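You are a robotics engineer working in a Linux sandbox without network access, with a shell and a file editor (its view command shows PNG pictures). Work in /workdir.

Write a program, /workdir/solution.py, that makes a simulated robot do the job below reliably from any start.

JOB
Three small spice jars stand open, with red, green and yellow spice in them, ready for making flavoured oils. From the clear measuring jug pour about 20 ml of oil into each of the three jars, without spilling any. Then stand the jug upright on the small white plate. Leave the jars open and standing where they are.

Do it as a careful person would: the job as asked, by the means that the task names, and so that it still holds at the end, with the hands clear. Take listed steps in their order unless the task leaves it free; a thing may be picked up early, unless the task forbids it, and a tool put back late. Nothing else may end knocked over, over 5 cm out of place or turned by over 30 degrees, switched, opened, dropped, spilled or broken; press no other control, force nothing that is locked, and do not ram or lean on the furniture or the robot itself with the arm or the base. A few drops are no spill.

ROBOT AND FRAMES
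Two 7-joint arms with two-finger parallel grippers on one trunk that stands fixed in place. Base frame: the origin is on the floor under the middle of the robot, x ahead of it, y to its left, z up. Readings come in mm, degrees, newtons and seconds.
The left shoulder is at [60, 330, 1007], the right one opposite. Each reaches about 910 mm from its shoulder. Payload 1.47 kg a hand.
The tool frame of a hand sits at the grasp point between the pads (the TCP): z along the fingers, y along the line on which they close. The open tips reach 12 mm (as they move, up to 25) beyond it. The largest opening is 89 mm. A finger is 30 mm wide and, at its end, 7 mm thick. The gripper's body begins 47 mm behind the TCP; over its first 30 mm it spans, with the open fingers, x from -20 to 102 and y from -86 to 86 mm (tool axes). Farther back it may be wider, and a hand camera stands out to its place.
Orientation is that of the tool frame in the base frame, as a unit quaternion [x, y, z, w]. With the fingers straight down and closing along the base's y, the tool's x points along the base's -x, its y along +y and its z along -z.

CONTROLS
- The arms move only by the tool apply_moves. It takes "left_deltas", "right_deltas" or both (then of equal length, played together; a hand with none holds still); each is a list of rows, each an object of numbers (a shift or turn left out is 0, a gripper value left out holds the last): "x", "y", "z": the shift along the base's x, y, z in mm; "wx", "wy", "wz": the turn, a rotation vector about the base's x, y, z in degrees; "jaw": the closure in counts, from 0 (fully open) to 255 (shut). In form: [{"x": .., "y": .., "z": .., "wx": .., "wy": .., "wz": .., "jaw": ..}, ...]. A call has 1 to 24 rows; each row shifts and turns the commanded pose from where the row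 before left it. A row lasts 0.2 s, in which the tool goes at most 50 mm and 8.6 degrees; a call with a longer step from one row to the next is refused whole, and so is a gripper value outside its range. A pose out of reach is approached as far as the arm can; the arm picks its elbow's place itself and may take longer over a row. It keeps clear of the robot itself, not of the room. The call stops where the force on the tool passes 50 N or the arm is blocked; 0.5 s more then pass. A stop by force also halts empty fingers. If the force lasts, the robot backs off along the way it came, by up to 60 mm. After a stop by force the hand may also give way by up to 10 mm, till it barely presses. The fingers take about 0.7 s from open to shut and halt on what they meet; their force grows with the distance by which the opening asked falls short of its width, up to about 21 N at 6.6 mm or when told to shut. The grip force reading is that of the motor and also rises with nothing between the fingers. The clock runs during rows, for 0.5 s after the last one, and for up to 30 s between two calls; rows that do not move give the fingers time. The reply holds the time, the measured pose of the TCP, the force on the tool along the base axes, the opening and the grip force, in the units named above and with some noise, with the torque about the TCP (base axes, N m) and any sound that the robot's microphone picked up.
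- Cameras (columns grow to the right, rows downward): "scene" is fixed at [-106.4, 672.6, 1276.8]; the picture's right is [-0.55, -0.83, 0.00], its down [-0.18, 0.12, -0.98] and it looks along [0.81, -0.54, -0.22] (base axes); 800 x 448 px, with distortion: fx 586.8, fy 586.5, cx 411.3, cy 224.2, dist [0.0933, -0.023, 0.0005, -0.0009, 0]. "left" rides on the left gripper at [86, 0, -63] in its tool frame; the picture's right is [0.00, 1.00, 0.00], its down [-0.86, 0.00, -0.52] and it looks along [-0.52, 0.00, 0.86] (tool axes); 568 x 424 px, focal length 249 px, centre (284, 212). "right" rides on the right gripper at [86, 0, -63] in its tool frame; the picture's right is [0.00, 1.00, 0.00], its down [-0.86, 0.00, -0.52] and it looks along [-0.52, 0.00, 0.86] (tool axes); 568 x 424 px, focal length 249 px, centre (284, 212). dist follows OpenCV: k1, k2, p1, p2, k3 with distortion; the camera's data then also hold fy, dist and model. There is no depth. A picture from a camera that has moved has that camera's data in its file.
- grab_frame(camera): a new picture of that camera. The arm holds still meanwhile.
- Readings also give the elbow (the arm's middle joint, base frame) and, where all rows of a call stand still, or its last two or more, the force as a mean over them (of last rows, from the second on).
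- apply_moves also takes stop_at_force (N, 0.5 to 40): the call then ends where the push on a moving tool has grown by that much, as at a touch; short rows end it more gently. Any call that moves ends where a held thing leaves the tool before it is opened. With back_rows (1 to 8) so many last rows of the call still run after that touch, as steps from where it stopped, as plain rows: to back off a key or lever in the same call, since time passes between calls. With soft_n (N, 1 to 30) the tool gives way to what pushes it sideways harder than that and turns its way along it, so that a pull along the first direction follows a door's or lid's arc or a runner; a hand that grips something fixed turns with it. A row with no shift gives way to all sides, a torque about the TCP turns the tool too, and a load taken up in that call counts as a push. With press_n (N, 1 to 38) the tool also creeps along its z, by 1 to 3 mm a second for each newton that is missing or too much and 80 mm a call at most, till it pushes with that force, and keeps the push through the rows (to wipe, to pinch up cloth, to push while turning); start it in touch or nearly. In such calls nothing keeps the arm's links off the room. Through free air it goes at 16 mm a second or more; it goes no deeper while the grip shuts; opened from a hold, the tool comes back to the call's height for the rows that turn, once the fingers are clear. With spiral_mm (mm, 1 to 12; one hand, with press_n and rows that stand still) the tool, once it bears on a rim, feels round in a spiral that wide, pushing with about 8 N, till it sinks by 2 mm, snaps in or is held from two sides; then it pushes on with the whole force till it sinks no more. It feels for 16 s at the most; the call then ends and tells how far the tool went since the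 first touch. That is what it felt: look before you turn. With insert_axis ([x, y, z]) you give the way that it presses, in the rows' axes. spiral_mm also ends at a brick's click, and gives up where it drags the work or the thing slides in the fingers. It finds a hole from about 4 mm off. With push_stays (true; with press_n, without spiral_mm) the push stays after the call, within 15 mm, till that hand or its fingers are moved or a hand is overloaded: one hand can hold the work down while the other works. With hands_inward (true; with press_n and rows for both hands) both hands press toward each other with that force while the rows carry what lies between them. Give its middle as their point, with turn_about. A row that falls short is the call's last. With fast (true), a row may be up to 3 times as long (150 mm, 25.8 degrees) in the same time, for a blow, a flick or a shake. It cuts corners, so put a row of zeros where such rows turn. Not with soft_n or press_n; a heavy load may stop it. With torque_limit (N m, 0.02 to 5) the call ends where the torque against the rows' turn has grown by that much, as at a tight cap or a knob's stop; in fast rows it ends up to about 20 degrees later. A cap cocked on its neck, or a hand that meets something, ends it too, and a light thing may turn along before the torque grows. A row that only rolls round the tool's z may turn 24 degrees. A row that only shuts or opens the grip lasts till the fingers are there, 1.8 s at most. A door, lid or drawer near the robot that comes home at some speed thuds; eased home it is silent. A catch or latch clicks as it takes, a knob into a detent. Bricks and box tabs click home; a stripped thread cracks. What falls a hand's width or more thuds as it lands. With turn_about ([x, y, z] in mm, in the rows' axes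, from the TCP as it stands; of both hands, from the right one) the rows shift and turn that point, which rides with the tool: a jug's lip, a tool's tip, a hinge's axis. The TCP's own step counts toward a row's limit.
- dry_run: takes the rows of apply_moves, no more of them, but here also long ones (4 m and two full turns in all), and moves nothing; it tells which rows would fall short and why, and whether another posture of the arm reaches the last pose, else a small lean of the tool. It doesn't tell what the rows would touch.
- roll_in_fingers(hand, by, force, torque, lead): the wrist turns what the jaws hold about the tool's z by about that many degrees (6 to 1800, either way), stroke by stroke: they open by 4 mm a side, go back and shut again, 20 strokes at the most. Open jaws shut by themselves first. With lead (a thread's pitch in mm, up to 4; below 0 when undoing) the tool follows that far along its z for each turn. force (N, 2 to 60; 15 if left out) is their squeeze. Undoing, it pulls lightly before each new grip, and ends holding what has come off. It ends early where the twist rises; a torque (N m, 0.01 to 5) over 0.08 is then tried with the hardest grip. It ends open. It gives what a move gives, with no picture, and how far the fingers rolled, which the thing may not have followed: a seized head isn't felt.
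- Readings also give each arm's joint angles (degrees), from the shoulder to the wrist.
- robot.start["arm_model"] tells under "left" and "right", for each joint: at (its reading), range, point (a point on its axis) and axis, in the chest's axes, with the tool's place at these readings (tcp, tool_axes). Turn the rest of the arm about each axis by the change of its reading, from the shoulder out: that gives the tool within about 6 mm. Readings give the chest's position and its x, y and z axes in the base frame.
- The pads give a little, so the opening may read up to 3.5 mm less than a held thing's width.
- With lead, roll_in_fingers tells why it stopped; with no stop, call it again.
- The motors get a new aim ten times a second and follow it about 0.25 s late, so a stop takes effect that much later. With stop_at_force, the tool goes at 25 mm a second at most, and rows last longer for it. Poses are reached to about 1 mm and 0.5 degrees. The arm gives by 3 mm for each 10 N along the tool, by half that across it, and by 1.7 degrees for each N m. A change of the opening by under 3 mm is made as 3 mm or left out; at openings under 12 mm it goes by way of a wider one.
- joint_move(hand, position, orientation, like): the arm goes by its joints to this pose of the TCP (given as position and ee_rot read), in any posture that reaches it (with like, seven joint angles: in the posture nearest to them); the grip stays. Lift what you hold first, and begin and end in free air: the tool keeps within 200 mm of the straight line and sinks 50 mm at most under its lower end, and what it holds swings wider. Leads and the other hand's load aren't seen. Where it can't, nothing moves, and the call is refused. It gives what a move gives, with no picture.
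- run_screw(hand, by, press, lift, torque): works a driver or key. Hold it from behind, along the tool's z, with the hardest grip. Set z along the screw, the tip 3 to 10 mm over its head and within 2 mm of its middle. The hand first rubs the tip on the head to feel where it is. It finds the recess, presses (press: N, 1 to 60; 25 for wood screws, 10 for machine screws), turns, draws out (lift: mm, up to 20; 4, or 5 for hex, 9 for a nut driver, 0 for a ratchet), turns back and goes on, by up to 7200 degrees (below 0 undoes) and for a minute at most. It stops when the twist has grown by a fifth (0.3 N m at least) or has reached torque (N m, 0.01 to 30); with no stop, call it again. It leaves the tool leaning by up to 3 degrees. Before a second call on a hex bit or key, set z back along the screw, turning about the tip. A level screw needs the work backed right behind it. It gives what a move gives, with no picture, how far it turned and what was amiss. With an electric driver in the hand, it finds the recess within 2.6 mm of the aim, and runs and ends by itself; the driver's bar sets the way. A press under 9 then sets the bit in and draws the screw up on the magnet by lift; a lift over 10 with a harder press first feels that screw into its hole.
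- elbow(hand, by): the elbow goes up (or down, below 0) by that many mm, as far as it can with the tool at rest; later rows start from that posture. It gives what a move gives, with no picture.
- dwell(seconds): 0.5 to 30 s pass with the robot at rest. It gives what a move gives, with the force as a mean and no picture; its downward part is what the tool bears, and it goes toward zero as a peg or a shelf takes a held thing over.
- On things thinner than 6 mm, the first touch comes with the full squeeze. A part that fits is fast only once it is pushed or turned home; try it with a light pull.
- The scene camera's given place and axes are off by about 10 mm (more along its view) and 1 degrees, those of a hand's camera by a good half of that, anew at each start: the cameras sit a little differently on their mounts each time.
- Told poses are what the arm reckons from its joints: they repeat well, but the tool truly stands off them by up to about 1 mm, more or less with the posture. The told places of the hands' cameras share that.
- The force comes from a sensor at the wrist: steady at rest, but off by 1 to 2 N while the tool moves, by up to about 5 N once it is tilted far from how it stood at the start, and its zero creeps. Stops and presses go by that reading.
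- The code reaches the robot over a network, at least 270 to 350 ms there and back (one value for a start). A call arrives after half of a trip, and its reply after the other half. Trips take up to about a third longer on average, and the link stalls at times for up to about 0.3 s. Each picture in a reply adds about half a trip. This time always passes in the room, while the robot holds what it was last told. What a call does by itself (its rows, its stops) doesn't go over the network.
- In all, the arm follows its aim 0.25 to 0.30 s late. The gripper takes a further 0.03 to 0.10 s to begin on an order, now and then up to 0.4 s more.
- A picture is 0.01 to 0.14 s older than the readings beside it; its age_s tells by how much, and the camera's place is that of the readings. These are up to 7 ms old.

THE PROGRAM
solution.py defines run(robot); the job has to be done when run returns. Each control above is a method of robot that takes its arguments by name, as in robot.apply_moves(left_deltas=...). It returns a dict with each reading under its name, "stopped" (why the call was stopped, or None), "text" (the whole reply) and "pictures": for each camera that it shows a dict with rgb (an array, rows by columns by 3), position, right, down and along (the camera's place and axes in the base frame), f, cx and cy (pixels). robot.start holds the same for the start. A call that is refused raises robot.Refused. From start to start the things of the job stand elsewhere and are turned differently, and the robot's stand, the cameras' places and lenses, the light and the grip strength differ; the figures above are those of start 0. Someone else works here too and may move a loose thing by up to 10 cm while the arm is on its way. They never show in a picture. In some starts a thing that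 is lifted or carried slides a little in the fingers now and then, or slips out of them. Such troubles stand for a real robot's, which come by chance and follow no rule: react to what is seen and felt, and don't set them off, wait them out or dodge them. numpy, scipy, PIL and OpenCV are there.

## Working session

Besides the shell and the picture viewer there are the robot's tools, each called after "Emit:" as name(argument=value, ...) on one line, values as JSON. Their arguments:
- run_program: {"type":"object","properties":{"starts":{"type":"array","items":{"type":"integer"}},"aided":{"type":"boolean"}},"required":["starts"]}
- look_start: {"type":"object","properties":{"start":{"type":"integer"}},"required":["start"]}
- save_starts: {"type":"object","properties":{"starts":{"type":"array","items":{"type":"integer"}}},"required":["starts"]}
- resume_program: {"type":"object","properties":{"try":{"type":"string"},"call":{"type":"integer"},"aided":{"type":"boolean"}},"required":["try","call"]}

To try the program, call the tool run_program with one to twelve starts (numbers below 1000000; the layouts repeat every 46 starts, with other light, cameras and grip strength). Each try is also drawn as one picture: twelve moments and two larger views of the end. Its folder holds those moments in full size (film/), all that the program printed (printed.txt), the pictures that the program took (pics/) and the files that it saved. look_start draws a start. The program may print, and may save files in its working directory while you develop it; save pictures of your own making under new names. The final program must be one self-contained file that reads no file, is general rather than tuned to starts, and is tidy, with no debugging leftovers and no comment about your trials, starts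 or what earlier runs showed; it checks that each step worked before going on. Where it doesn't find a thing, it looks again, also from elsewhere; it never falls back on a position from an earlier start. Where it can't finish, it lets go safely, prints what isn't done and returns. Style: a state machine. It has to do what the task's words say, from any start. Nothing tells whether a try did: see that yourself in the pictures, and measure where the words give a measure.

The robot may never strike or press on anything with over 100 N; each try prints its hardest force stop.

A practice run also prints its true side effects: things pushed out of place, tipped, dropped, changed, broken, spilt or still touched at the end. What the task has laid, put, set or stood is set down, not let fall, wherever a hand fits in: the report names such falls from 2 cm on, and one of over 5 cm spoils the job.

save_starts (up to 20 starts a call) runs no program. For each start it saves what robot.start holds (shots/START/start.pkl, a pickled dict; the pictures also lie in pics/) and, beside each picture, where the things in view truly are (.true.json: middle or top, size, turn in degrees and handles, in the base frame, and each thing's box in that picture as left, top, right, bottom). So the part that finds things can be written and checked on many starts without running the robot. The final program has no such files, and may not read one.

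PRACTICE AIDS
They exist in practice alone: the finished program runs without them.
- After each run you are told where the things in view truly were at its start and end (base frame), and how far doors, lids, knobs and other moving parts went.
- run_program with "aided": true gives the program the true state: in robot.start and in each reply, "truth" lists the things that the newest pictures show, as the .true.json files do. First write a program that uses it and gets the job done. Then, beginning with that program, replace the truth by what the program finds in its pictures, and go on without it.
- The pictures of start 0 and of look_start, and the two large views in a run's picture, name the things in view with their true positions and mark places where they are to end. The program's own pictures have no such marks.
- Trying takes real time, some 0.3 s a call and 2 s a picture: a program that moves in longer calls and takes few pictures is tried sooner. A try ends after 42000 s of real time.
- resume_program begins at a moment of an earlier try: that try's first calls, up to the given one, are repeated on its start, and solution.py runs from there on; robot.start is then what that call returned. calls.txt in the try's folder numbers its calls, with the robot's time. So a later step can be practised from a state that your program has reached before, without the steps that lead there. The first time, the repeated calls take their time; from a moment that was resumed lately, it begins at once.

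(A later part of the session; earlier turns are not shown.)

Emit:
run_program(starts=[921,924,926,927,930,931,932,935,937,958,959,948])

```text
start 921: the program ran to its end; ended at 398 s after 203 calls; force stops 0; side effects: none; picture: runs/042_start921/film.png
truly, at the start (base frame, mm): measuring jug middle [433.0, 241.0, 982.0], turned -35.0 degrees; spice jar middle [596.0, -99.0, 960.0], turned -119.0 degrees; spice jar middle [378.0, 61.0, 960.0], turned 137.0 degrees; spice jar middle [670.0, -216.0, 960.0], turned 143.0 degrees; side plate middle [850.0, 288.0, 920.0], turned -164.0 degrees; lid middle [420.0, -400.0, 919.0], turned -90.0 degrees; lid middle [420.0, -460.0, 919.0], turned -90.0 degrees; lid middle [480.0, -430.0, 919.0], turned -90.0 degrees
truly, at the end (base frame, mm): measuring jug middle [836.0, 293.0, 989.0], turned 148.0 degrees; spice jar middle [596.0, -99.0, 960.0], turned -119.0 degrees; spice jar middle [378.0, 61.0, 960.0], turned 137.0 degrees; spice jar middle [670.0, -216.0, 960.0], turned 143.0 degrees; side plate middle [850.0, 288.0, 920.0], turned -164.0 degrees; lid middle [420.0, -460.0, 919.0], turned -90.0 degrees; lid middle [420.0, -400.0, 919.0], turned -90.0 degrees; lid middle [480.0, -430.0, 919.0], turned -90.0 degrees
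truly, parts that move: clean steel grinder jar hub turns from 0 (shut) to 360 (open) degrees: 0 at the start, 0 to 0 on the way, 0 at the end; tap spout turns from 0 (shut) to 60 (open) degrees: 0 at the start, 0 to 0 on the way, 0 at the end; top back counter drawer slides from 0 (shut) to 475 (open) mm: 0 at the start, 0 to 0 on the way, 0 at the end; second back counter drawer slides from 0 (shut) to 475 (open) mm: 0 at the start, 0 to 0 on the way, 0 at the end; tap lever turns from 0 (shut) to 40 (open) degrees: 0 at the start, 0 to 0 on the way, 0 at the end
poured about 19 ml into the green jar
poured about 21 ml into the red jar
poured about 20 ml into the yellow jar
the jug stands on the plate

start 924: the program ran to its end; ended at 577 s after 287 calls; force stops 0; side effects: none; picture: runs/042_start924/film.png
truly, at the start (base frame, mm): measuring jug middle [468.0, 340.0, 982.0], turned 152.0 degrees; spice jar middle [601.0, 86.0, 960.0], turned 15.0 degrees; spice jar middle [733.0, 147.0, 960.0], turned 143.0 degrees; spice jar middle [716.0, -72.0, 960.0], turned -30.0 degrees; side plate middle [768.0, 311.0, 920.0], turned -90.0 degrees; lid middle [470.0, -400.0, 919.0], turned -90.0 degrees; lid middle [470.0, -460.0, 919.0], turned -90.0 degrees; lid middle [530.0, -430.0, 919.0], turned -90.0 degrees
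truly, at the end (base frame, mm): measuring jug middle [752.0, 320.0, 989.0], turned 148.0 degrees; spice jar middle [601.0, 86.0, 960.0], turned 15.0 degrees; spice jar middle [733.0, 147.0, 960.0], turned 143.0 degrees; spice jar middle [716.0, -72.0, 960.0], turned -30.0 degrees; side plate middle [768.0, 311.0, 920.0], turned -90.0 degrees; lid middle [470.0, -460.0, 919.0], turned -90.0 degrees; lid middle [470.0, -400.0, 919.0], turned -90.0 degrees; lid middle [530.0, -430.0, 919.0], turned -90.0 degrees
truly, parts that move: clean steel grinder jar hub turns from 0 (shut) to 360 (open) degrees: 0 at the start, 0 to 0 on the way, 0 at the end; tap spout turns from 0 (shut) to 60 (open) degrees: 0 at the start, 0 to 0 on the way, 0 at the end; tap lever turns from 0 (shut) to 40 (open) degrees: 0 at the start, 0 to 0 on the way, 0 at the end
poured about 20 ml into the green jar
poured about 19 ml into the red jar
poured about 19 ml into the yellow jar
the jug stands on the plate

start 926: the program ran to its end; ended at 462 s after 225 calls; force stops 0; side effects: none; picture: runs/042_start926/film.png
truly, at the start (base frame, mm): measuring jug middle [594.0, 271.0, 982.0], turned -118.0 degrees; spice jar middle [441.0, 169.0, 960.0], turned 57.0 degrees; spice jar middle [587.0, -133.0, 960.0], turned 51.0 degrees; spice jar middle [667.0, -255.0, 960.0], turned -104.0 degrees; side plate middle [835.0, 181.0, 920.0], turned 114.0 degrees; lid middle [470.0, -400.0, 919.0], turned -90.0 degrees
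truly, at the end (base frame, mm): measuring jug middle [833.0, 200.0, 989.0], turned 86.0 degrees; spice jar middle [441.0, 169.0, 960.0], turned 57.0 degrees; spice jar middle [587.0, -133.0, 960.0], turned 51.0 degrees; spice jar middle [667.0, -255.0, 960.0], turned -104.0 degrees; side plate middle [835.0, 181.0, 920.0], turned 114.0 degrees; lid middle [470.0, -460.0, 919.0], turned -90.0 degrees; lid middle [470.0, -400.0, 919.0], turned -90.0 degrees; lid middle [530.0, -430.0, 919.0], turned -90.0 degrees
truly, parts that move: clean steel grinder jar hub turns from 0 (shut) to 360 (open) degrees: 0 at the start, 0 to 0 on the way, 0 at the end; tap spout turns from 0 (shut) to 60 (open) degrees: 0 at the start, 0 to 0 on the way, 0 at the end; top back counter drawer slides from 0 (shut) to 475 (open) mm: 0 at the start, 0 to 0 on the way, 0 at the end; tap lever turns from 0 (shut) to 40 (open) degrees: 0 at the start, 0 to 0 on the way, 0 at the end
poured about 20 ml into the green jar
poured about 21 ml into the red jar
poured about 19 ml into the yellow jar
the jug stands on the plate

start 927: the program ran to its end; ended at 397 s after 206 calls; force stops 0; side effects: none; picture: runs/042_start927/film.png
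truly, at the start (base frame, mm): measuring jug middle [559.0, 371.0, 982.0], turned 115.0 degrees; spice jar middle [490.0, 171.0, 960.0], turned 155.0 degrees; spice jar middle [664.0, 57.0, 960.0], turned -154.0 degrees; spice jar middle [773.0, -42.0, 960.0], turned -170.0 degrees; side plate middle [821.0, 362.0, 920.0], turned -174.0 degrees
truly, at the end (base frame, mm): measuring jug middle [807.0, 370.0, 989.0], turned 149.0 degrees; spice jar middle [490.0, 171.0, 960.0], turned 155.0 degrees; spice jar middle [664.0, 57.0, 960.0], turned -154.0 degrees; spice jar middle [773.0, -42.0, 960.0], turned -170.0 degrees; side plate middle [821.0, 362.0, 920.0], turned -174.0 degrees; lid middle [470.0, -410.0, 919.0], turned -90.0 degrees; lid middle [470.0, -350.0, 919.0], turned -90.0 degrees; lid middle [530.0, -380.0, 919.0], turned -90.0 degrees
truly, parts that move: clean steel grinder jar hub turns from 0 (shut) to 360 (open) degrees: 0 at the start, 0 to 0 on the way, 0 at the end; tap spout turns from 0 (shut) to 60 (open) degrees: 0 at the start, 0 to 0 on the way, 0 at the end; tap lever turns from 0 (shut) to 40 (open) degrees: 0 at the start, 0 to 0 on the way, 0 at the end
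poured about 20 ml into the red jar
poured about 22 ml into the green jar
poured about 21 ml into the yellow jar
the jug stands on the plate

start 930: the program ran to its end; ended at 484 s after 235 calls; force stops 0; side effects: none; picture: runs/042_start930/film.png
truly, at the start (base frame, mm): measuring jug middle [556.0, 386.0, 982.0], turned -41.0 degrees; spice jar middle [656.0, 231.0, 960.0], turned -5.0 degrees; spice jar middle [514.0, -232.0, 960.0], turned 55.0 degrees; spice jar middle [675.0, -144.0, 960.0], turned 60.0 degrees; side plate middle [842.0, 293.0, 920.0], turned 131.0 degrees
truly, at the end (base frame, mm): measuring jug middle [838.0, 309.0, 989.0], turned 105.0 degrees; spice jar middle [656.0, 231.0, 960.0], turned -4.0 degrees; spice jar middle [514.0, -232.0, 960.0], turned 55.0 degrees; spice jar middle [675.0, -144.0, 960.0], turned 60.0 degrees; side plate middle [842.0, 293.0, 920.0], turned 131.0 degrees; lid middle [470.0, -410.0, 919.0], turned -90.0 degrees; lid middle [470.0, -350.0, 919.0], turned -90.0 degrees; lid middle [530.0, -380.0, 919.0], turned -90.0 degrees
truly, parts that move: clean steel grinder jar hub turns from 0 (shut) to 360 (open) degrees: 0 at the start, 0 to 0 on the way, 0 at the end; tap spout turns from 0 (shut) to 60 (open) degrees: 0 at the start, 0 to 0 on the way, 0 at the end; tap lever turns from 0 (shut) to 40 (open) degrees: 0 at the start, 0 to 0 on the way, 0 at the end
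poured about 21 ml into the yellow jar
poured about 20 ml into the green jar
poured about 20 ml into the red jar
the jug stands on the plate

start 931: the program ran to its end; ended at 533 s after 263 calls; force stops 0; side effects: none; picture: runs/042_start931/film.png
truly, at the start (base frame, mm): measuring jug middle [525.0, 346.0, 982.0], turned -141.0 degrees; spice jar middle [470.0, 196.0, 960.0], turned 47.0 degrees; spice jar middle [449.0, 120.0, 960.0], turned -126.0 degrees; spice jar middle [690.0, -122.0, 960.0], turned -97.0 degrees; side plate middle [795.0, 335.0, 920.0], turned 96.0 degrees; lid middle [470.0, -350.0, 919.0], turned -90.0 degrees
truly, at the end (base frame, mm): measuring jug middle [780.0, 328.0, 989.0], turned -150.0 degrees; spice jar middle [470.0, 196.0, 960.0], turned 47.0 degrees; spice jar middle [449.0, 120.0, 960.0], turned -126.0 degrees; spice jar middle [690.0, -122.0, 960.0], turned -97.0 degrees; side plate middle [795.0, 335.0, 920.0], turned 96.0 degrees; lid middle [470.0, -410.0, 919.0], turned -90.0 degrees; lid middle [470.0, -350.0, 919.0], turned -90.0 degrees; lid middle [530.0, -380.0, 919.0], turned -90.0 degrees
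truly, parts that move: clean steel grinder jar hub turns from 0 (shut) to 360 (open) degrees: 0 at the start, 0 to 0 on the way, 0 at the end; top back counter drawer slides from 0 (shut) to 475 (open) mm: 0 at the start, 0 to 0 on the way, 0 at the end; second back counter drawer slides from 0 (shut) to 475 (open) mm: 0 at the start, 0 to 0 on the way, 0 at the end; tap spout turns from 0 (shut) to 60 (open) degrees: 0 at the start, 0 to 0 on the way, 0 at the end; tap lever turns from 0 (shut) to 40 (open) degrees: 0 at the start, 0 to 0 on the way, 0 at the end
poured about 19 ml into the red jar
poured about 20 ml into the green jar
poured about 19 ml into the yellow jar
the jug stands on the plate

start 932: the program ran to its end; ended at 478 s after 237 calls; force stops 0; side effects: none; picture: runs/042_start932/film.png
truly, at the start (base frame, mm): measuring jug middle [487.0, 258.0, 982.0], turned 95.0 degrees; spice jar middle [773.0, -12.0, 960.0], turned 150.0 degrees; spice jar middle [637.0, -55.0, 960.0], turned 136.0 degrees; spice jar middle [476.0, -338.0, 960.0], turned -145.0 degrees; side plate middle [806.0, 185.0, 920.0], turned 179.0 degrees; lid middle [470.0, -400.0, 919.0], turned -90.0 degrees; lid middle [470.0, -460.0, 919.0], turned -90.0 degrees; lid middle [530.0, -430.0, 919.0], turned -90.0 degrees
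truly, at the end (base frame, mm): measuring jug middle [794.0, 193.0, 989.0], turned 150.0 degrees; spice jar middle [773.0, -12.0, 960.0], turned 150.0 degrees; spice jar middle [637.0, -55.0, 960.0], turned 136.0 degrees; spice jar middle [476.0, -338.0, 960.0], turned -145.0 degrees; side plate middle [806.0, 185.0, 920.0], turned 179.0 degrees; lid middle [470.0, -460.0, 919.0], turned -90.0 degrees; lid middle [470.0, -400.0, 919.0], turned -90.0 degrees; lid middle [530.0, -430.0, 919.0], turned -90.0 degrees
truly, parts that move: clean steel grinder jar hub turns from 0 (shut) to 360 (open) degrees: 0 at the start, 0 to 0 on the way, 0 at the end; top back counter drawer slides from 0 (shut) to 475 (open) mm: 0 at the start, 0 to 0 on the way, 0 at the end
poured about 19 ml into the yellow jar
poured about 19 ml into the green jar
poured about 21 ml into the red jar
the jug stands on the plate

start 935: the program ran to its end; ended at 538 s after 265 calls; force stops 0; side effects: none; picture: runs/042_start935/film.png
truly, at the start (base frame, mm): measuring jug middle [481.0, 241.0, 982.0], turned 30.0 degrees; spice jar middle [725.0, -32.0, 960.0], turned 151.0 degrees; spice jar middle [472.0, -218.0, 960.0], turned 172.0 degrees; spice jar middle [685.0, -296.0, 960.0], turned 32.0 degrees; side plate middle [773.0, 255.0, 920.0], turned 59.0 degrees; lid middle [470.0, -450.0, 919.0], turned -90.0 degrees; lid middle [470.0, -510.0, 919.0], turned -90.0 degrees; lid middle [530.0, -480.0, 919.0], turned -90.0 degrees
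truly, at the end (base frame, mm): measuring jug middle [781.0, 270.0, 989.0], turned 60.0 degrees; spice jar middle [725.0, -32.0, 960.0], turned 151.0 degrees; spice jar middle [472.0, -218.0, 960.0], turned 172.0 degrees; spice jar middle [685.0, -296.0, 960.0], turned 32.0 degrees; side plate middle [773.0, 255.0, 920.0], turned 59.0 degrees; lid middle [470.0, -450.0, 919.0], turned -90.0 degrees; lid middle [470.0, -510.0, 919.0], turned -90.0 degrees; lid middle [530.0, -480.0, 919.0], turned -90.0 degrees
truly, parts that move: clean steel grinder jar hub turns from 0 (shut) to 360 (open) degrees: 0 at the start, 0 to 0 on the way, 0 at the end; tap spout turns from 0 (shut) to 60 (open) degrees: 0 at the start, 0 to 0 on the way, 0 at the end; top back counter drawer slides from 0 (shut) to 475 (open) mm: 0 at the start, 0 to 0 on the way, 0 at the end; tap lever turns from 0 (shut) to 40 (open) degrees: 0 at the start, 0 to 0 on the way, 0 at the end
poured about 21 ml into the green jar
poured about 21 ml into the red jar
poured about 20 ml into the yellow jar
the jug stands on the plate

start 937: the program ran to its end; ended at 510 s after 246 calls; force stops 0; side effects: none; picture: runs/042_start937/film.png
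truly, at the start (base frame, mm): measuring jug middle [484.0, 191.0, 982.0], turned -42.0 degrees; spice jar middle [514.0, -47.0, 960.0], turned 45.0 degrees; spice jar middle [674.0, -253.0, 960.0], turned 0.0 degrees; spice jar middle [607.0, -142.0, 960.0], turned 111.0 degrees; side plate middle [761.0, 146.0, 920.0], turned -152.0 degrees; lid middle [470.0, -450.0, 919.0], turned -90.0 degrees; lid middle [470.0, -510.0, 919.0], turned -90.0 degrees; lid middle [530.0, -480.0, 919.0], turned -90.0 degrees
truly, at the end (base frame, mm): measuring jug middle [755.0, 131.0, 989.0], turned -106.0 degrees; spice jar middle [514.0, -47.0, 960.0], turned 45.0 degrees; spice jar middle [674.0, -253.0, 960.0], turned 0.0 degrees; spice jar middle [607.0, -142.0, 960.0], turned 111.0 degrees; side plate middle [761.0, 146.0, 920.0], turned -152.0 degrees; lid middle [470.0, -450.0, 919.0], turned -90.0 degrees; lid middle [470.0, -510.0, 919.0], turned -90.0 degrees; lid middle [530.0, -480.0, 919.0], turned -90.0 degrees
truly, parts that move: clean steel grinder jar hub turns from 0 (shut) to 360 (open) degrees: 0 at the start, 0 to 0 on the way, 0 at the end; tap spout turns from 0 (shut) to 60 (open) degrees: 0 at the start, 0 to 0 on the way, 0 at the end
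poured about 20 ml into the red jar
poured about 19 ml into the yellow jar
poured about 20 ml into the green jar
the jug stands on the plate

start 958: the program ran to its end; ended at 469 s after 234 calls; force stops 0; side effects: none; picture: runs/042_start958/film.png
truly, at the start (base frame, mm): measuring jug middle [548.0, 285.0, 982.0], turned 100.0 degrees; spice jar middle [429.0, 309.0, 960.0], turned 25.0 degrees; spice jar middle [684.0, 91.0, 960.0], turned -15.0 degrees; spice jar middle [472.0, 75.0, 960.0], turned 93.0 degrees; side plate middle [768.0, 298.0, 920.0], turned -90.0 degrees
truly, at the end (base frame, mm): measuring jug middle [760.0, 314.0, 989.0], turned 120.0 degrees; spice jar middle [429.0, 309.0, 960.0], turned 25.0 degrees; spice jar middle [684.0, 91.0, 960.0], turned -15.0 degrees; spice jar middle [472.0, 75.0, 960.0], turned 93.0 degrees; side plate middle [768.0, 298.0, 920.0], turned -90.0 degrees; lid middle [470.0, -460.0, 919.0], turned -90.0 degrees; lid middle [470.0, -400.0, 919.0], turned -90.0 degrees; lid middle [530.0, -430.0, 919.0], turned -90.0 degrees
truly, parts that move: clean steel grinder jar hub turns from 0 (shut) to 360 (open) degrees: 0 at the start, 0 to 0 on the way, 0 at the end; tap spout turns from 0 (shut) to 60 (open) degrees: 0 at the start, 0 to 0 on the way, 0 at the end; tap lever turns from 0 (shut) to 40 (open) degrees: 0 at the start, 0 to 0 on the way, 0 at the end
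poured about 21 ml into the yellow jar
poured about 20 ml into the red jar
poured about 20 ml into the green jar
the jug stands on the plate

start 959: the program ran to its end; ended at 574 s after 293 calls; force stops 0; side effects: none; picture: runs/042_start959/film.png
truly, at the start (base frame, mm): measuring jug middle [482.0, 150.0, 982.0], turned -70.0 degrees; spice jar middle [638.0, 67.0, 960.0], turned 80.0 degrees; spice jar middle [428.0, 10.0, 960.0], turned 10.0 degrees; spice jar middle [436.0, -342.0, 960.0], turned 110.0 degrees; side plate middle [704.0, 224.0, 920.0], turned 175.0 degrees
truly, at the end (base frame, mm): measuring jug middle [695.0, 237.0, 989.0], turned 115.0 degrees; spice jar middle [638.0, 67.0, 960.0], turned 80.0 degrees; spice jar middle [428.0, 10.0, 960.0], turned 10.0 degrees; spice jar middle [436.0, -342.0, 960.0], turned 110.0 degrees; side plate middle [704.0, 224.0, 920.0], turned 175.0 degrees; lid middle [470.0, -450.0, 919.0], turned -90.0 degrees; lid middle [470.0, -510.0, 919.0], turned -90.0 degrees; lid middle [530.0, -480.0, 919.0], turned -90.0 degrees
truly, parts that move: clean steel grinder jar hub turns from 0 (shut) to 360 (open) degrees: 0 at the start, 0 to 0 on the way, 0 at the end; tap spout turns from 0 (shut) to 60 (open) degrees: 0 at the start, 0 to 0 on the way, 0 at the end; top back counter drawer slides from 0 (shut) to 475 (open) mm: 0 at the start, 0 to 0 on the way, 0 at the end; tap lever turns from 0 (shut) to 40 (open) degrees: 0 at the start, 0 to 0 on the way, 0 at the end
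poured about 20 ml into the green jar
poured about 20 ml into the yellow jar
poured about 21 ml into the red jar
the jug stands on the plate

start 948: the program ran to its end; ended at 476 s after 238 calls; force stops 0; side effects: none; picture: runs/042_start948/film.png
truly, at the start (base frame, mm): measuring jug middle [520.0, 136.0, 982.0], turned -47.0 degrees; spice jar middle [839.0, -100.0, 960.0], turned -153.0 degrees; spice jar middle [515.0, -91.0, 960.0], turned 143.0 degrees; spice jar middle [597.0, -359.0, 960.0], turned -39.0 degrees; side plate middle [908.0, 209.0, 920.0], turned -107.0 degrees; lid middle [520.0, -400.0, 919.0], turned -90.0 degrees
truly, at the end (base frame, mm): measuring jug middle [904.0, 225.0, 989.0], turned 87.0 degrees; spice jar middle [839.0, -100.0, 960.0], turned -153.0 degrees; spice jar middle [515.0, -91.0, 960.0], turned 143.0 degrees; spice jar middle [597.0, -359.0, 960.0], turned -39.0 degrees; side plate middle [908.0, 209.0, 920.0], turned -107.0 degrees; lid middle [520.0, -460.0, 919.0], turned -90.0 degrees; lid middle [520.0, -400.0, 919.0], turned -90.0 degrees; lid middle [580.0, -430.0, 919.0], turned -90.0 degrees
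truly, parts that move: clean steel grinder jar hub turns from 0 (shut) to 360 (open) degrees: 0 at the start, 0 to 0 on the way, 0 at the end; top back counter drawer slides from 0 (shut) to 475 (open) mm: 0 at the start, 0 to 0 on the way, 0 at the end; second back counter drawer slides from 0 (shut) to 475 (open) mm: 0 at the start, 0 to 0 on the way, 0 at the end; tap lever turns from 0 (shut) to 40 (open) degrees: 0 at the start, 0 to 0 on the way, 0 at the end; tap spout turns from 0 (shut) to 60 (open) degrees: 0 at the start, 0 to 0 on the way, 0 at the end
poured about 19 ml into the green jar
poured about 19 ml into the yellow jar
poured about 20 ml into the red jar
the jug stands on the plate
```

```bash
cd /workdir; md5sum solution.py bak/solution_042.py; ls runs | grep 042; for d in runs/042_*; do cp -r $d keep/; done; cat pv3.py; python3 pv3.py 042; ls v | grep p042
```

```text
cea7f98a2449ffb7b097e07606d1ade9  solution.py
cea7f98a2449ffb7b097e07606d1ade9  bak/solution_042.py
042_start921
042_start924
042_start926
042_start927
042_start930
042_start931
042_start932
042_start935
042_start937
042_start948
042_start958
042_start959
from pv2 import *
import sys
tag=sys.argv[1]
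rows=[]
for d in sorted(glob.glob('keep/%s_*'%tag)):
    G=groups(d); print(d,[len(g) for g in G])
    G=G[-3:]
    row=np.hstack([crop(p) for g in G for p in (g[-5],g[-3])]); cv2.putText(row,d.split('start')[1],(4,20),0,.7,(0,255,255),2); rows.append(row)
w=max(r.shape[1] for r in rows); rows=[np.pad(r,((0,0),(0,w-r.shape[1]),(0,0))) for r in rows]
for k in range(0,len(rows),4): cv2.imwrite('v/p%s_%d.png'%(tag,k//4),np.vstack(rows[k:k+4]))
keep/042_start921 [22, 10, 10]
keep/042_start924 [24, 10, 10]
keep/042_start926 [20, 10, 10]
keep/042_start927 [24, 10, 10]
keep/042_start930 [24, 10, 10]
keep/042_start931 [22, 10, 10]
keep/042_start932 [24, 10, 10]
keep/042_start935 [22, 10, 10]
keep/042_start937 [25, 10, 10]
keep/042_start948 [24, 10, 10]
keep/042_start958 [23, 10, 10]
keep/042_start959 [22, 10, 10]
p042_0.png
p042_1.png
p042_2.png
```

View /workdir/v/p042_0.png

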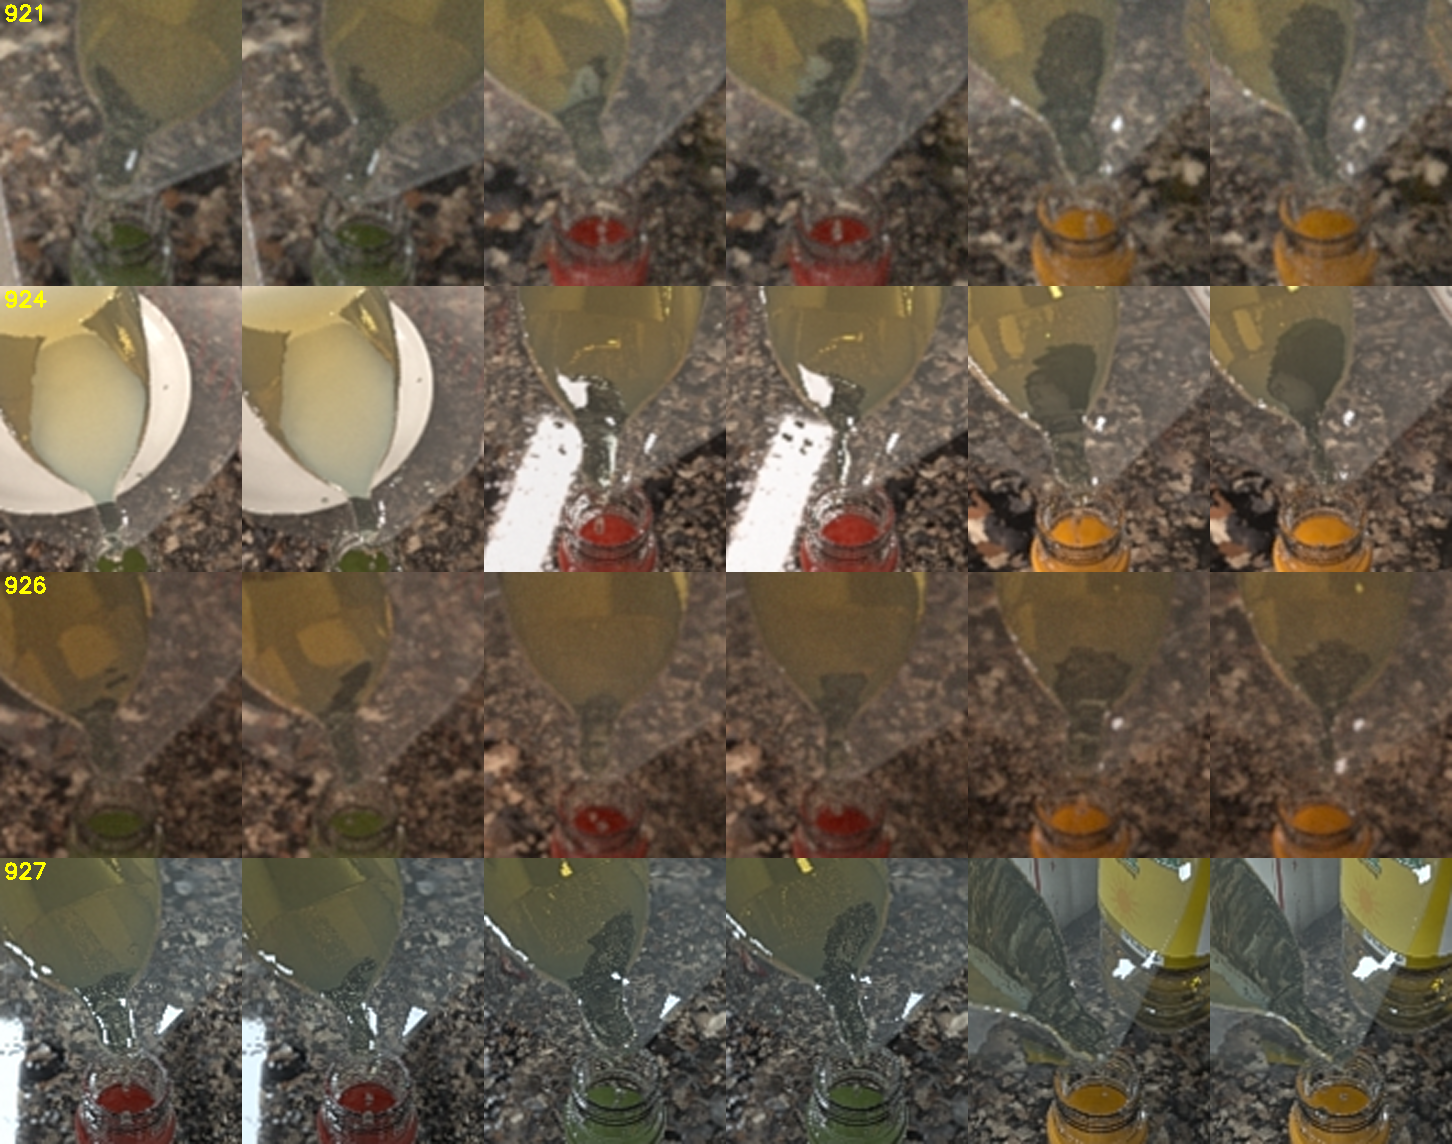

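View /workdir/v/p042_1.png

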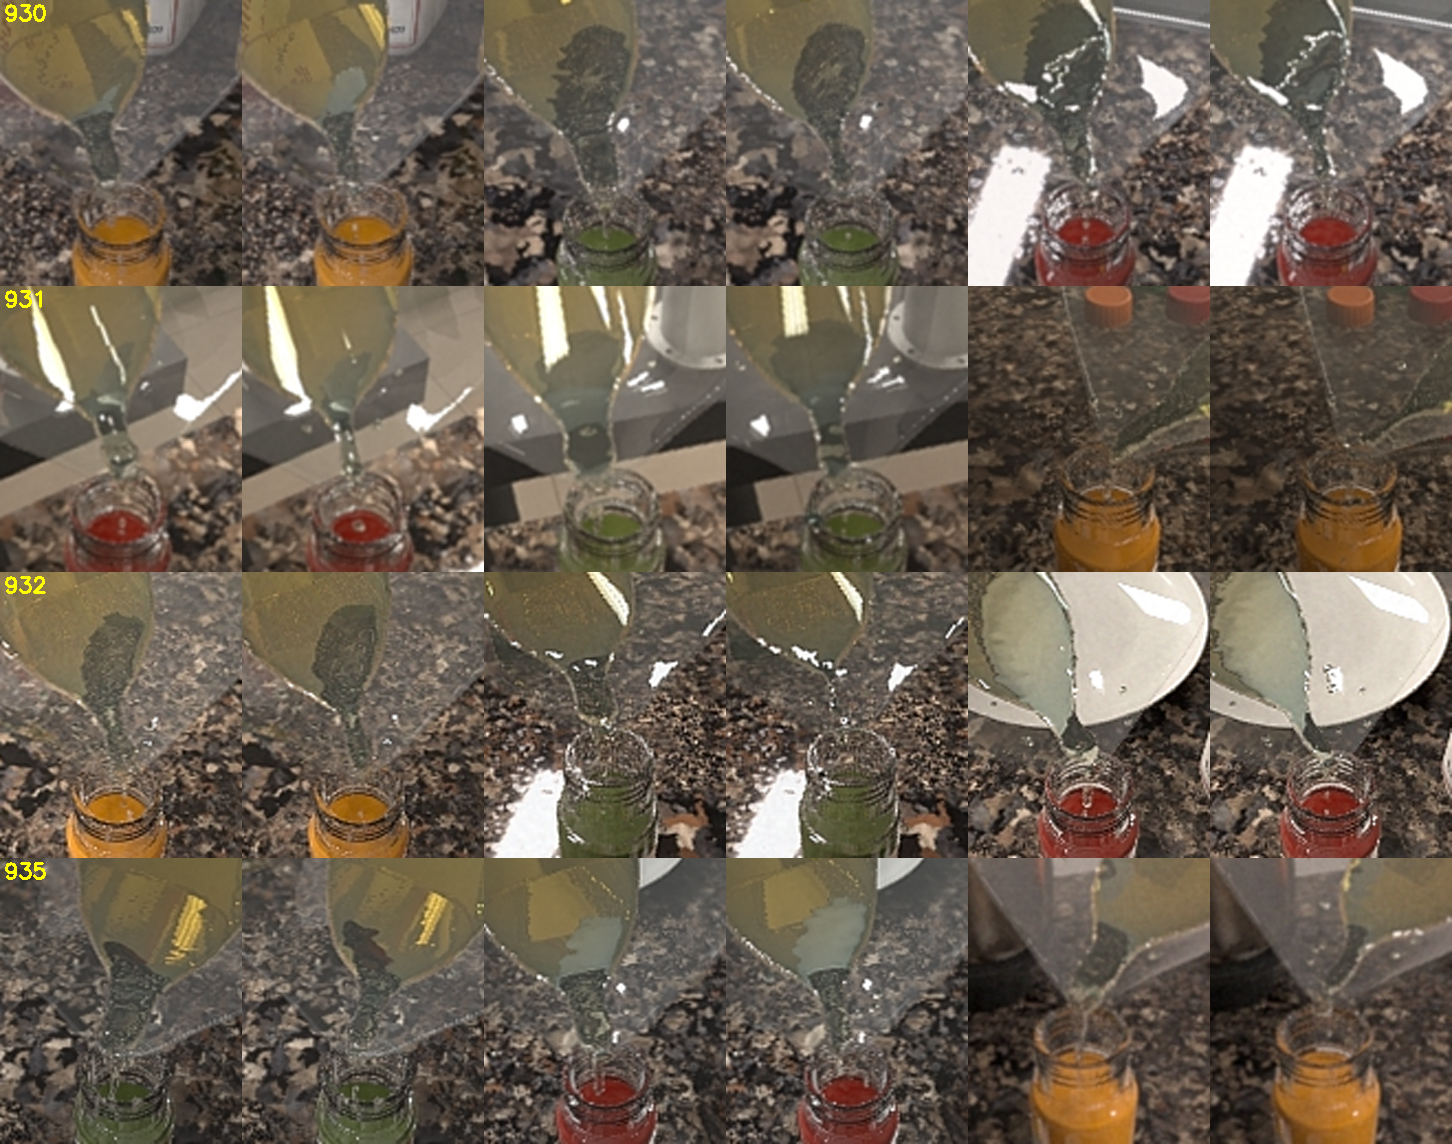

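View /workdir/v/p042_2.png

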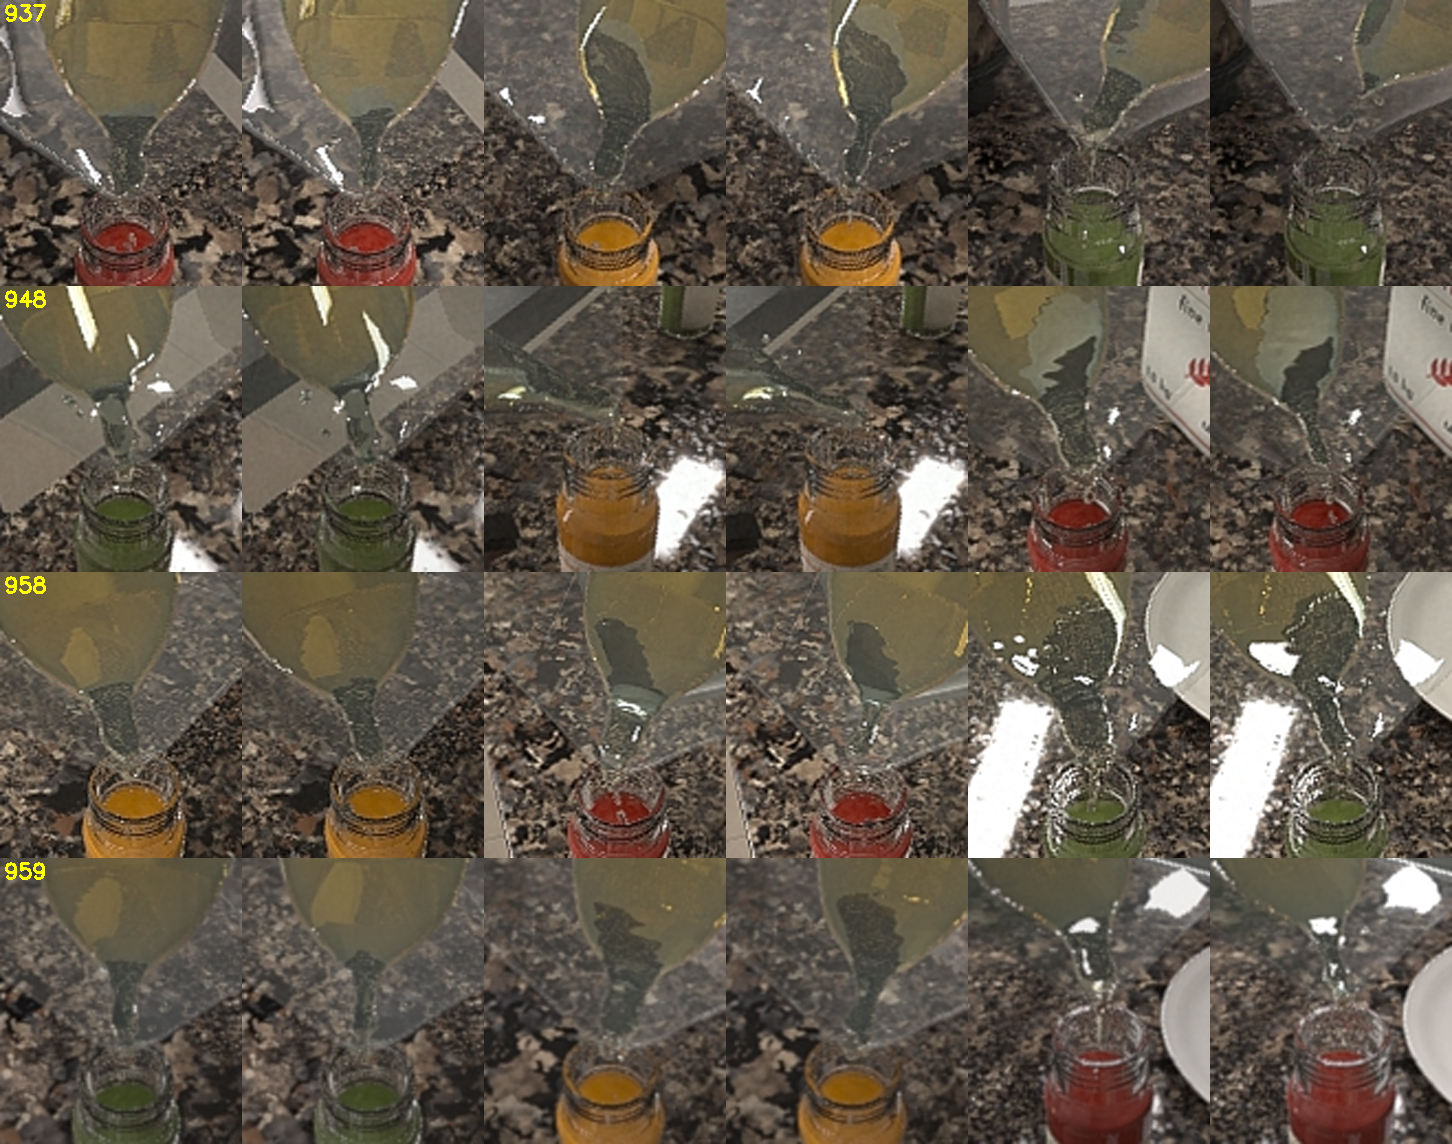

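```bash
cd /workdir; ls runs/042_start921 runs/042_start921/film; for d in runs/042_*; do echo "== $d"; cat $d/printed.txt | tail -8; done
python3 - <<'E'
import cv2,glob,numpy as np
ims=[]
for d in sorted(glob.glob('runs/042_*')):
    f=sorted(glob.glob(d+'/film/11_*.png'))
    im=cv2.imread(f[0]); im=cv2.resize(im,(640,int(640*im.shape[0]/im.shape[1])))
    cv2.putText(im,d.split('start')[1],(6,im.shape[0]-10),0,.8,(0,255,255),2); ims.append(im)
cv2.imwrite('v/end042.png',np.vstack([np.hstack(ims[k:k+3]) for k in range(0,12,3)]))
E
```

```text
runs/042_start921:
calls.txt
film
film.png
pics
printed.txt
solution.py

runs/042_start921/film:
00_0s.png
01_21s.png
02_45s.png
03_72s.png
04_104s.png
05_123s.png
06_157s.png
07_186s.png
08_237s.png
09_281s.png
10_349s.png
11_398s.png
== runs/042_start921
poured about 19 ml into the green jar
poured about 21 ml into the red jar
poured about 20 ml into the yellow jar
the jug stands on the plate
== runs/042_start924
poured about 20 ml into the green jar
poured about 19 ml into the red jar
poured about 19 ml into the yellow jar
the jug stands on the plate
== runs/042_start926
poured about 20 ml into the green jar
poured about 21 ml into the red jar
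poured about 19 ml into the yellow jar
the jug stands on the plate
== runs/042_start927
poured about 20 ml into the red jar
poured about 22 ml into the green jar
poured about 21 ml into the yellow jar
the jug stands on the plate
== runs/042_start930
poured about 21 ml into the yellow jar
poured about 20 ml into the green jar
poured about 20 ml into the red jar
the jug stands on the plate
== runs/042_start931
poured about 19 ml into the red jar
poured about 20 ml into the green jar
poured about 19 ml into the yellow jar
the jug stands on the plate
== runs/042_start932
poured about 19 ml into the yellow jar
poured about 19 ml into the green jar
poured about 21 ml into the red jar
the jug stands on the plate
== runs/042_start935
poured about 21 ml into the green jar
poured about 21 ml into the red jar
poured about 20 ml into the yellow jar
the jug stands on the plate
== runs/042_start937
poured about 20 ml into the red jar
poured about 19 ml into the yellow jar
poured about 20 ml into the green jar
the jug stands on the plate
== runs/042_start948
poured about 19 ml into the green jar
poured about 19 ml into the yellow jar
poured about 20 ml into the red jar
the jug stands on the plate
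== runs/042_start958
poured about 21 ml into the yellow jar
poured about 20 ml into the red jar
poured about 20 ml into the green jar
the jug stands on the plate
== runs/042_start959
poured about 20 ml into the green jar
poured about 20 ml into the yellow jar
poured about 21 ml into the red jar
the jug stands on the plate
```

View /workdir/v/end042.png

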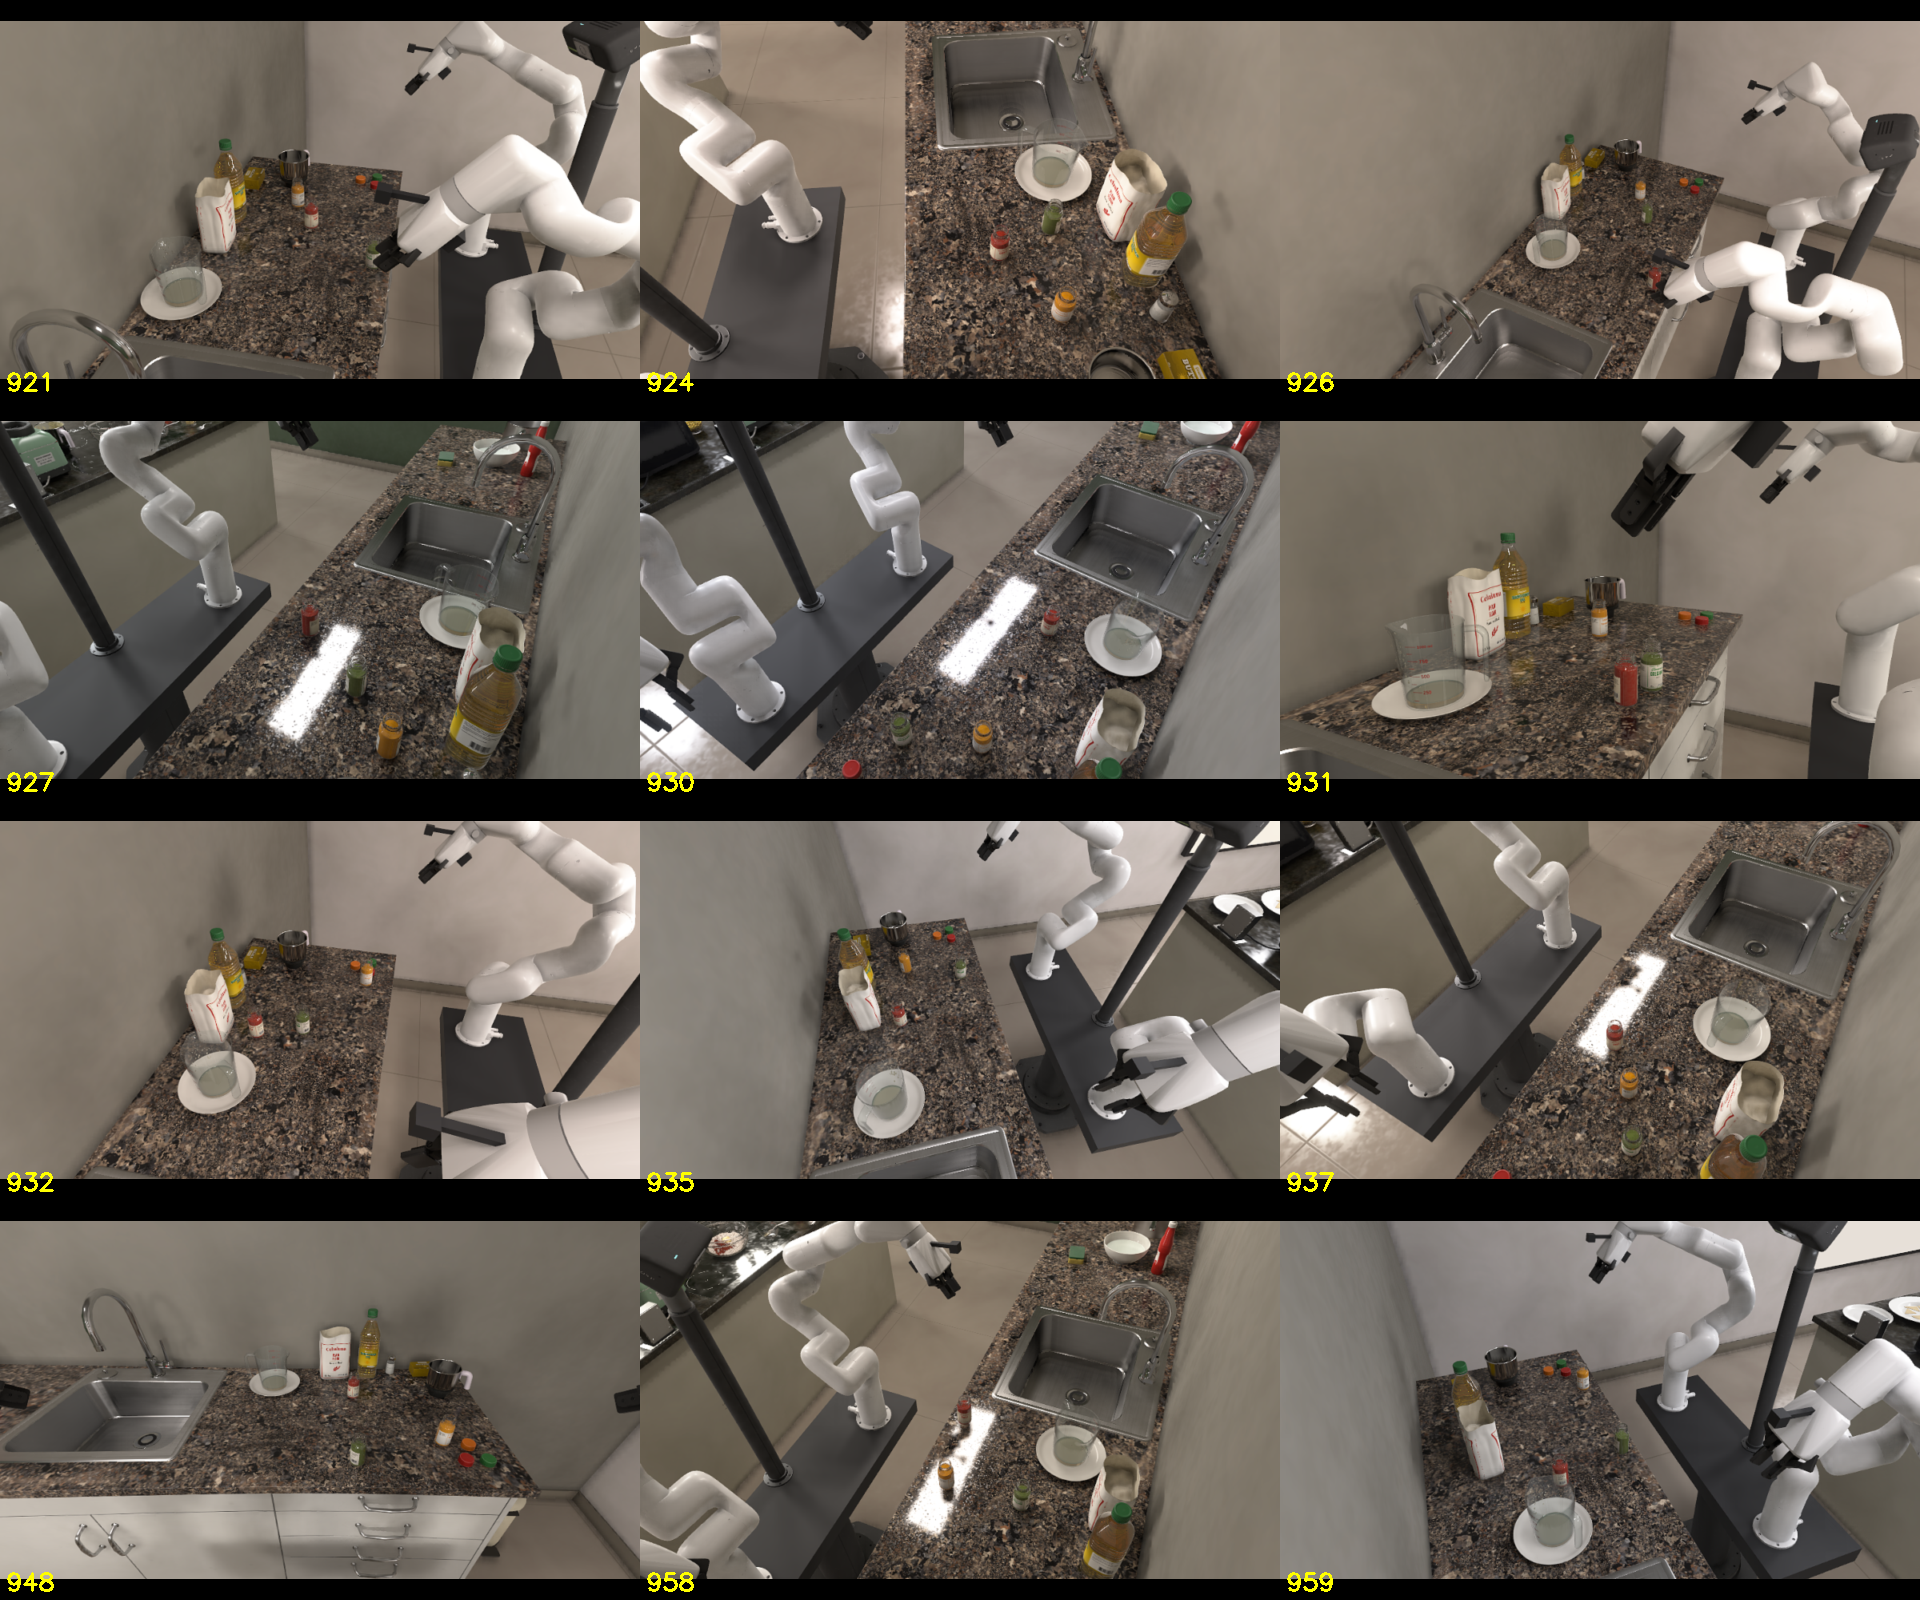

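```bash
cd /workdir; md5sum solution.py runs/042_start921/solution.py; grep -nE "open\(|imread|imwrite|pickle|truth|np\.load|np\.save" solution.py; grep -niE "#.*(start [0-9]|trial|run [0-9]|earlier run|debug)" solution.py; sed -n 1,30p solution.py; python3 -m py_compile solution.py && echo ok
```

```text
cea7f98a2449ffb7b097e07606d1ade9  solution.py
cea7f98a2449ffb7b097e07606d1ade9  runs/042_start921/solution.py
"""Pour 20 ml of oil from the measuring jug into each spice jar, then stand the jug on the plate.

One hand holds the jug by its handle while the other hand's camera watches the spout. The tilt at
which the oil starts to run tells how much is in the jug, and the jug's shape tells how much
further it has to tilt to give one dose. Lengths are in mm and poses are 4 x 4 matrices.
"""
from collections import namedtuple
from dataclasses import dataclass
from enum import Enum
from itertools import product

import cv2
import numpy as np
from numpy.linalg import inv, norm
from scipy import ndimage
from scipy.optimize import brentq, least_squares, minimize
from scipy.spatial.distance import cdist
from scipy.spatial.transform import Rotation


# ---------------------------------------------------------------------------------- geometry

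def unit(v):
    v = np.asarray(v, float)
    return v / norm(v, axis=-1, keepdims=True)


def pose(position=(0, 0, 0), axes=np.eye(3)):
    result = np.eye(4)
    result[:3, :3], result[:3, 3] = axes, position
ok
```

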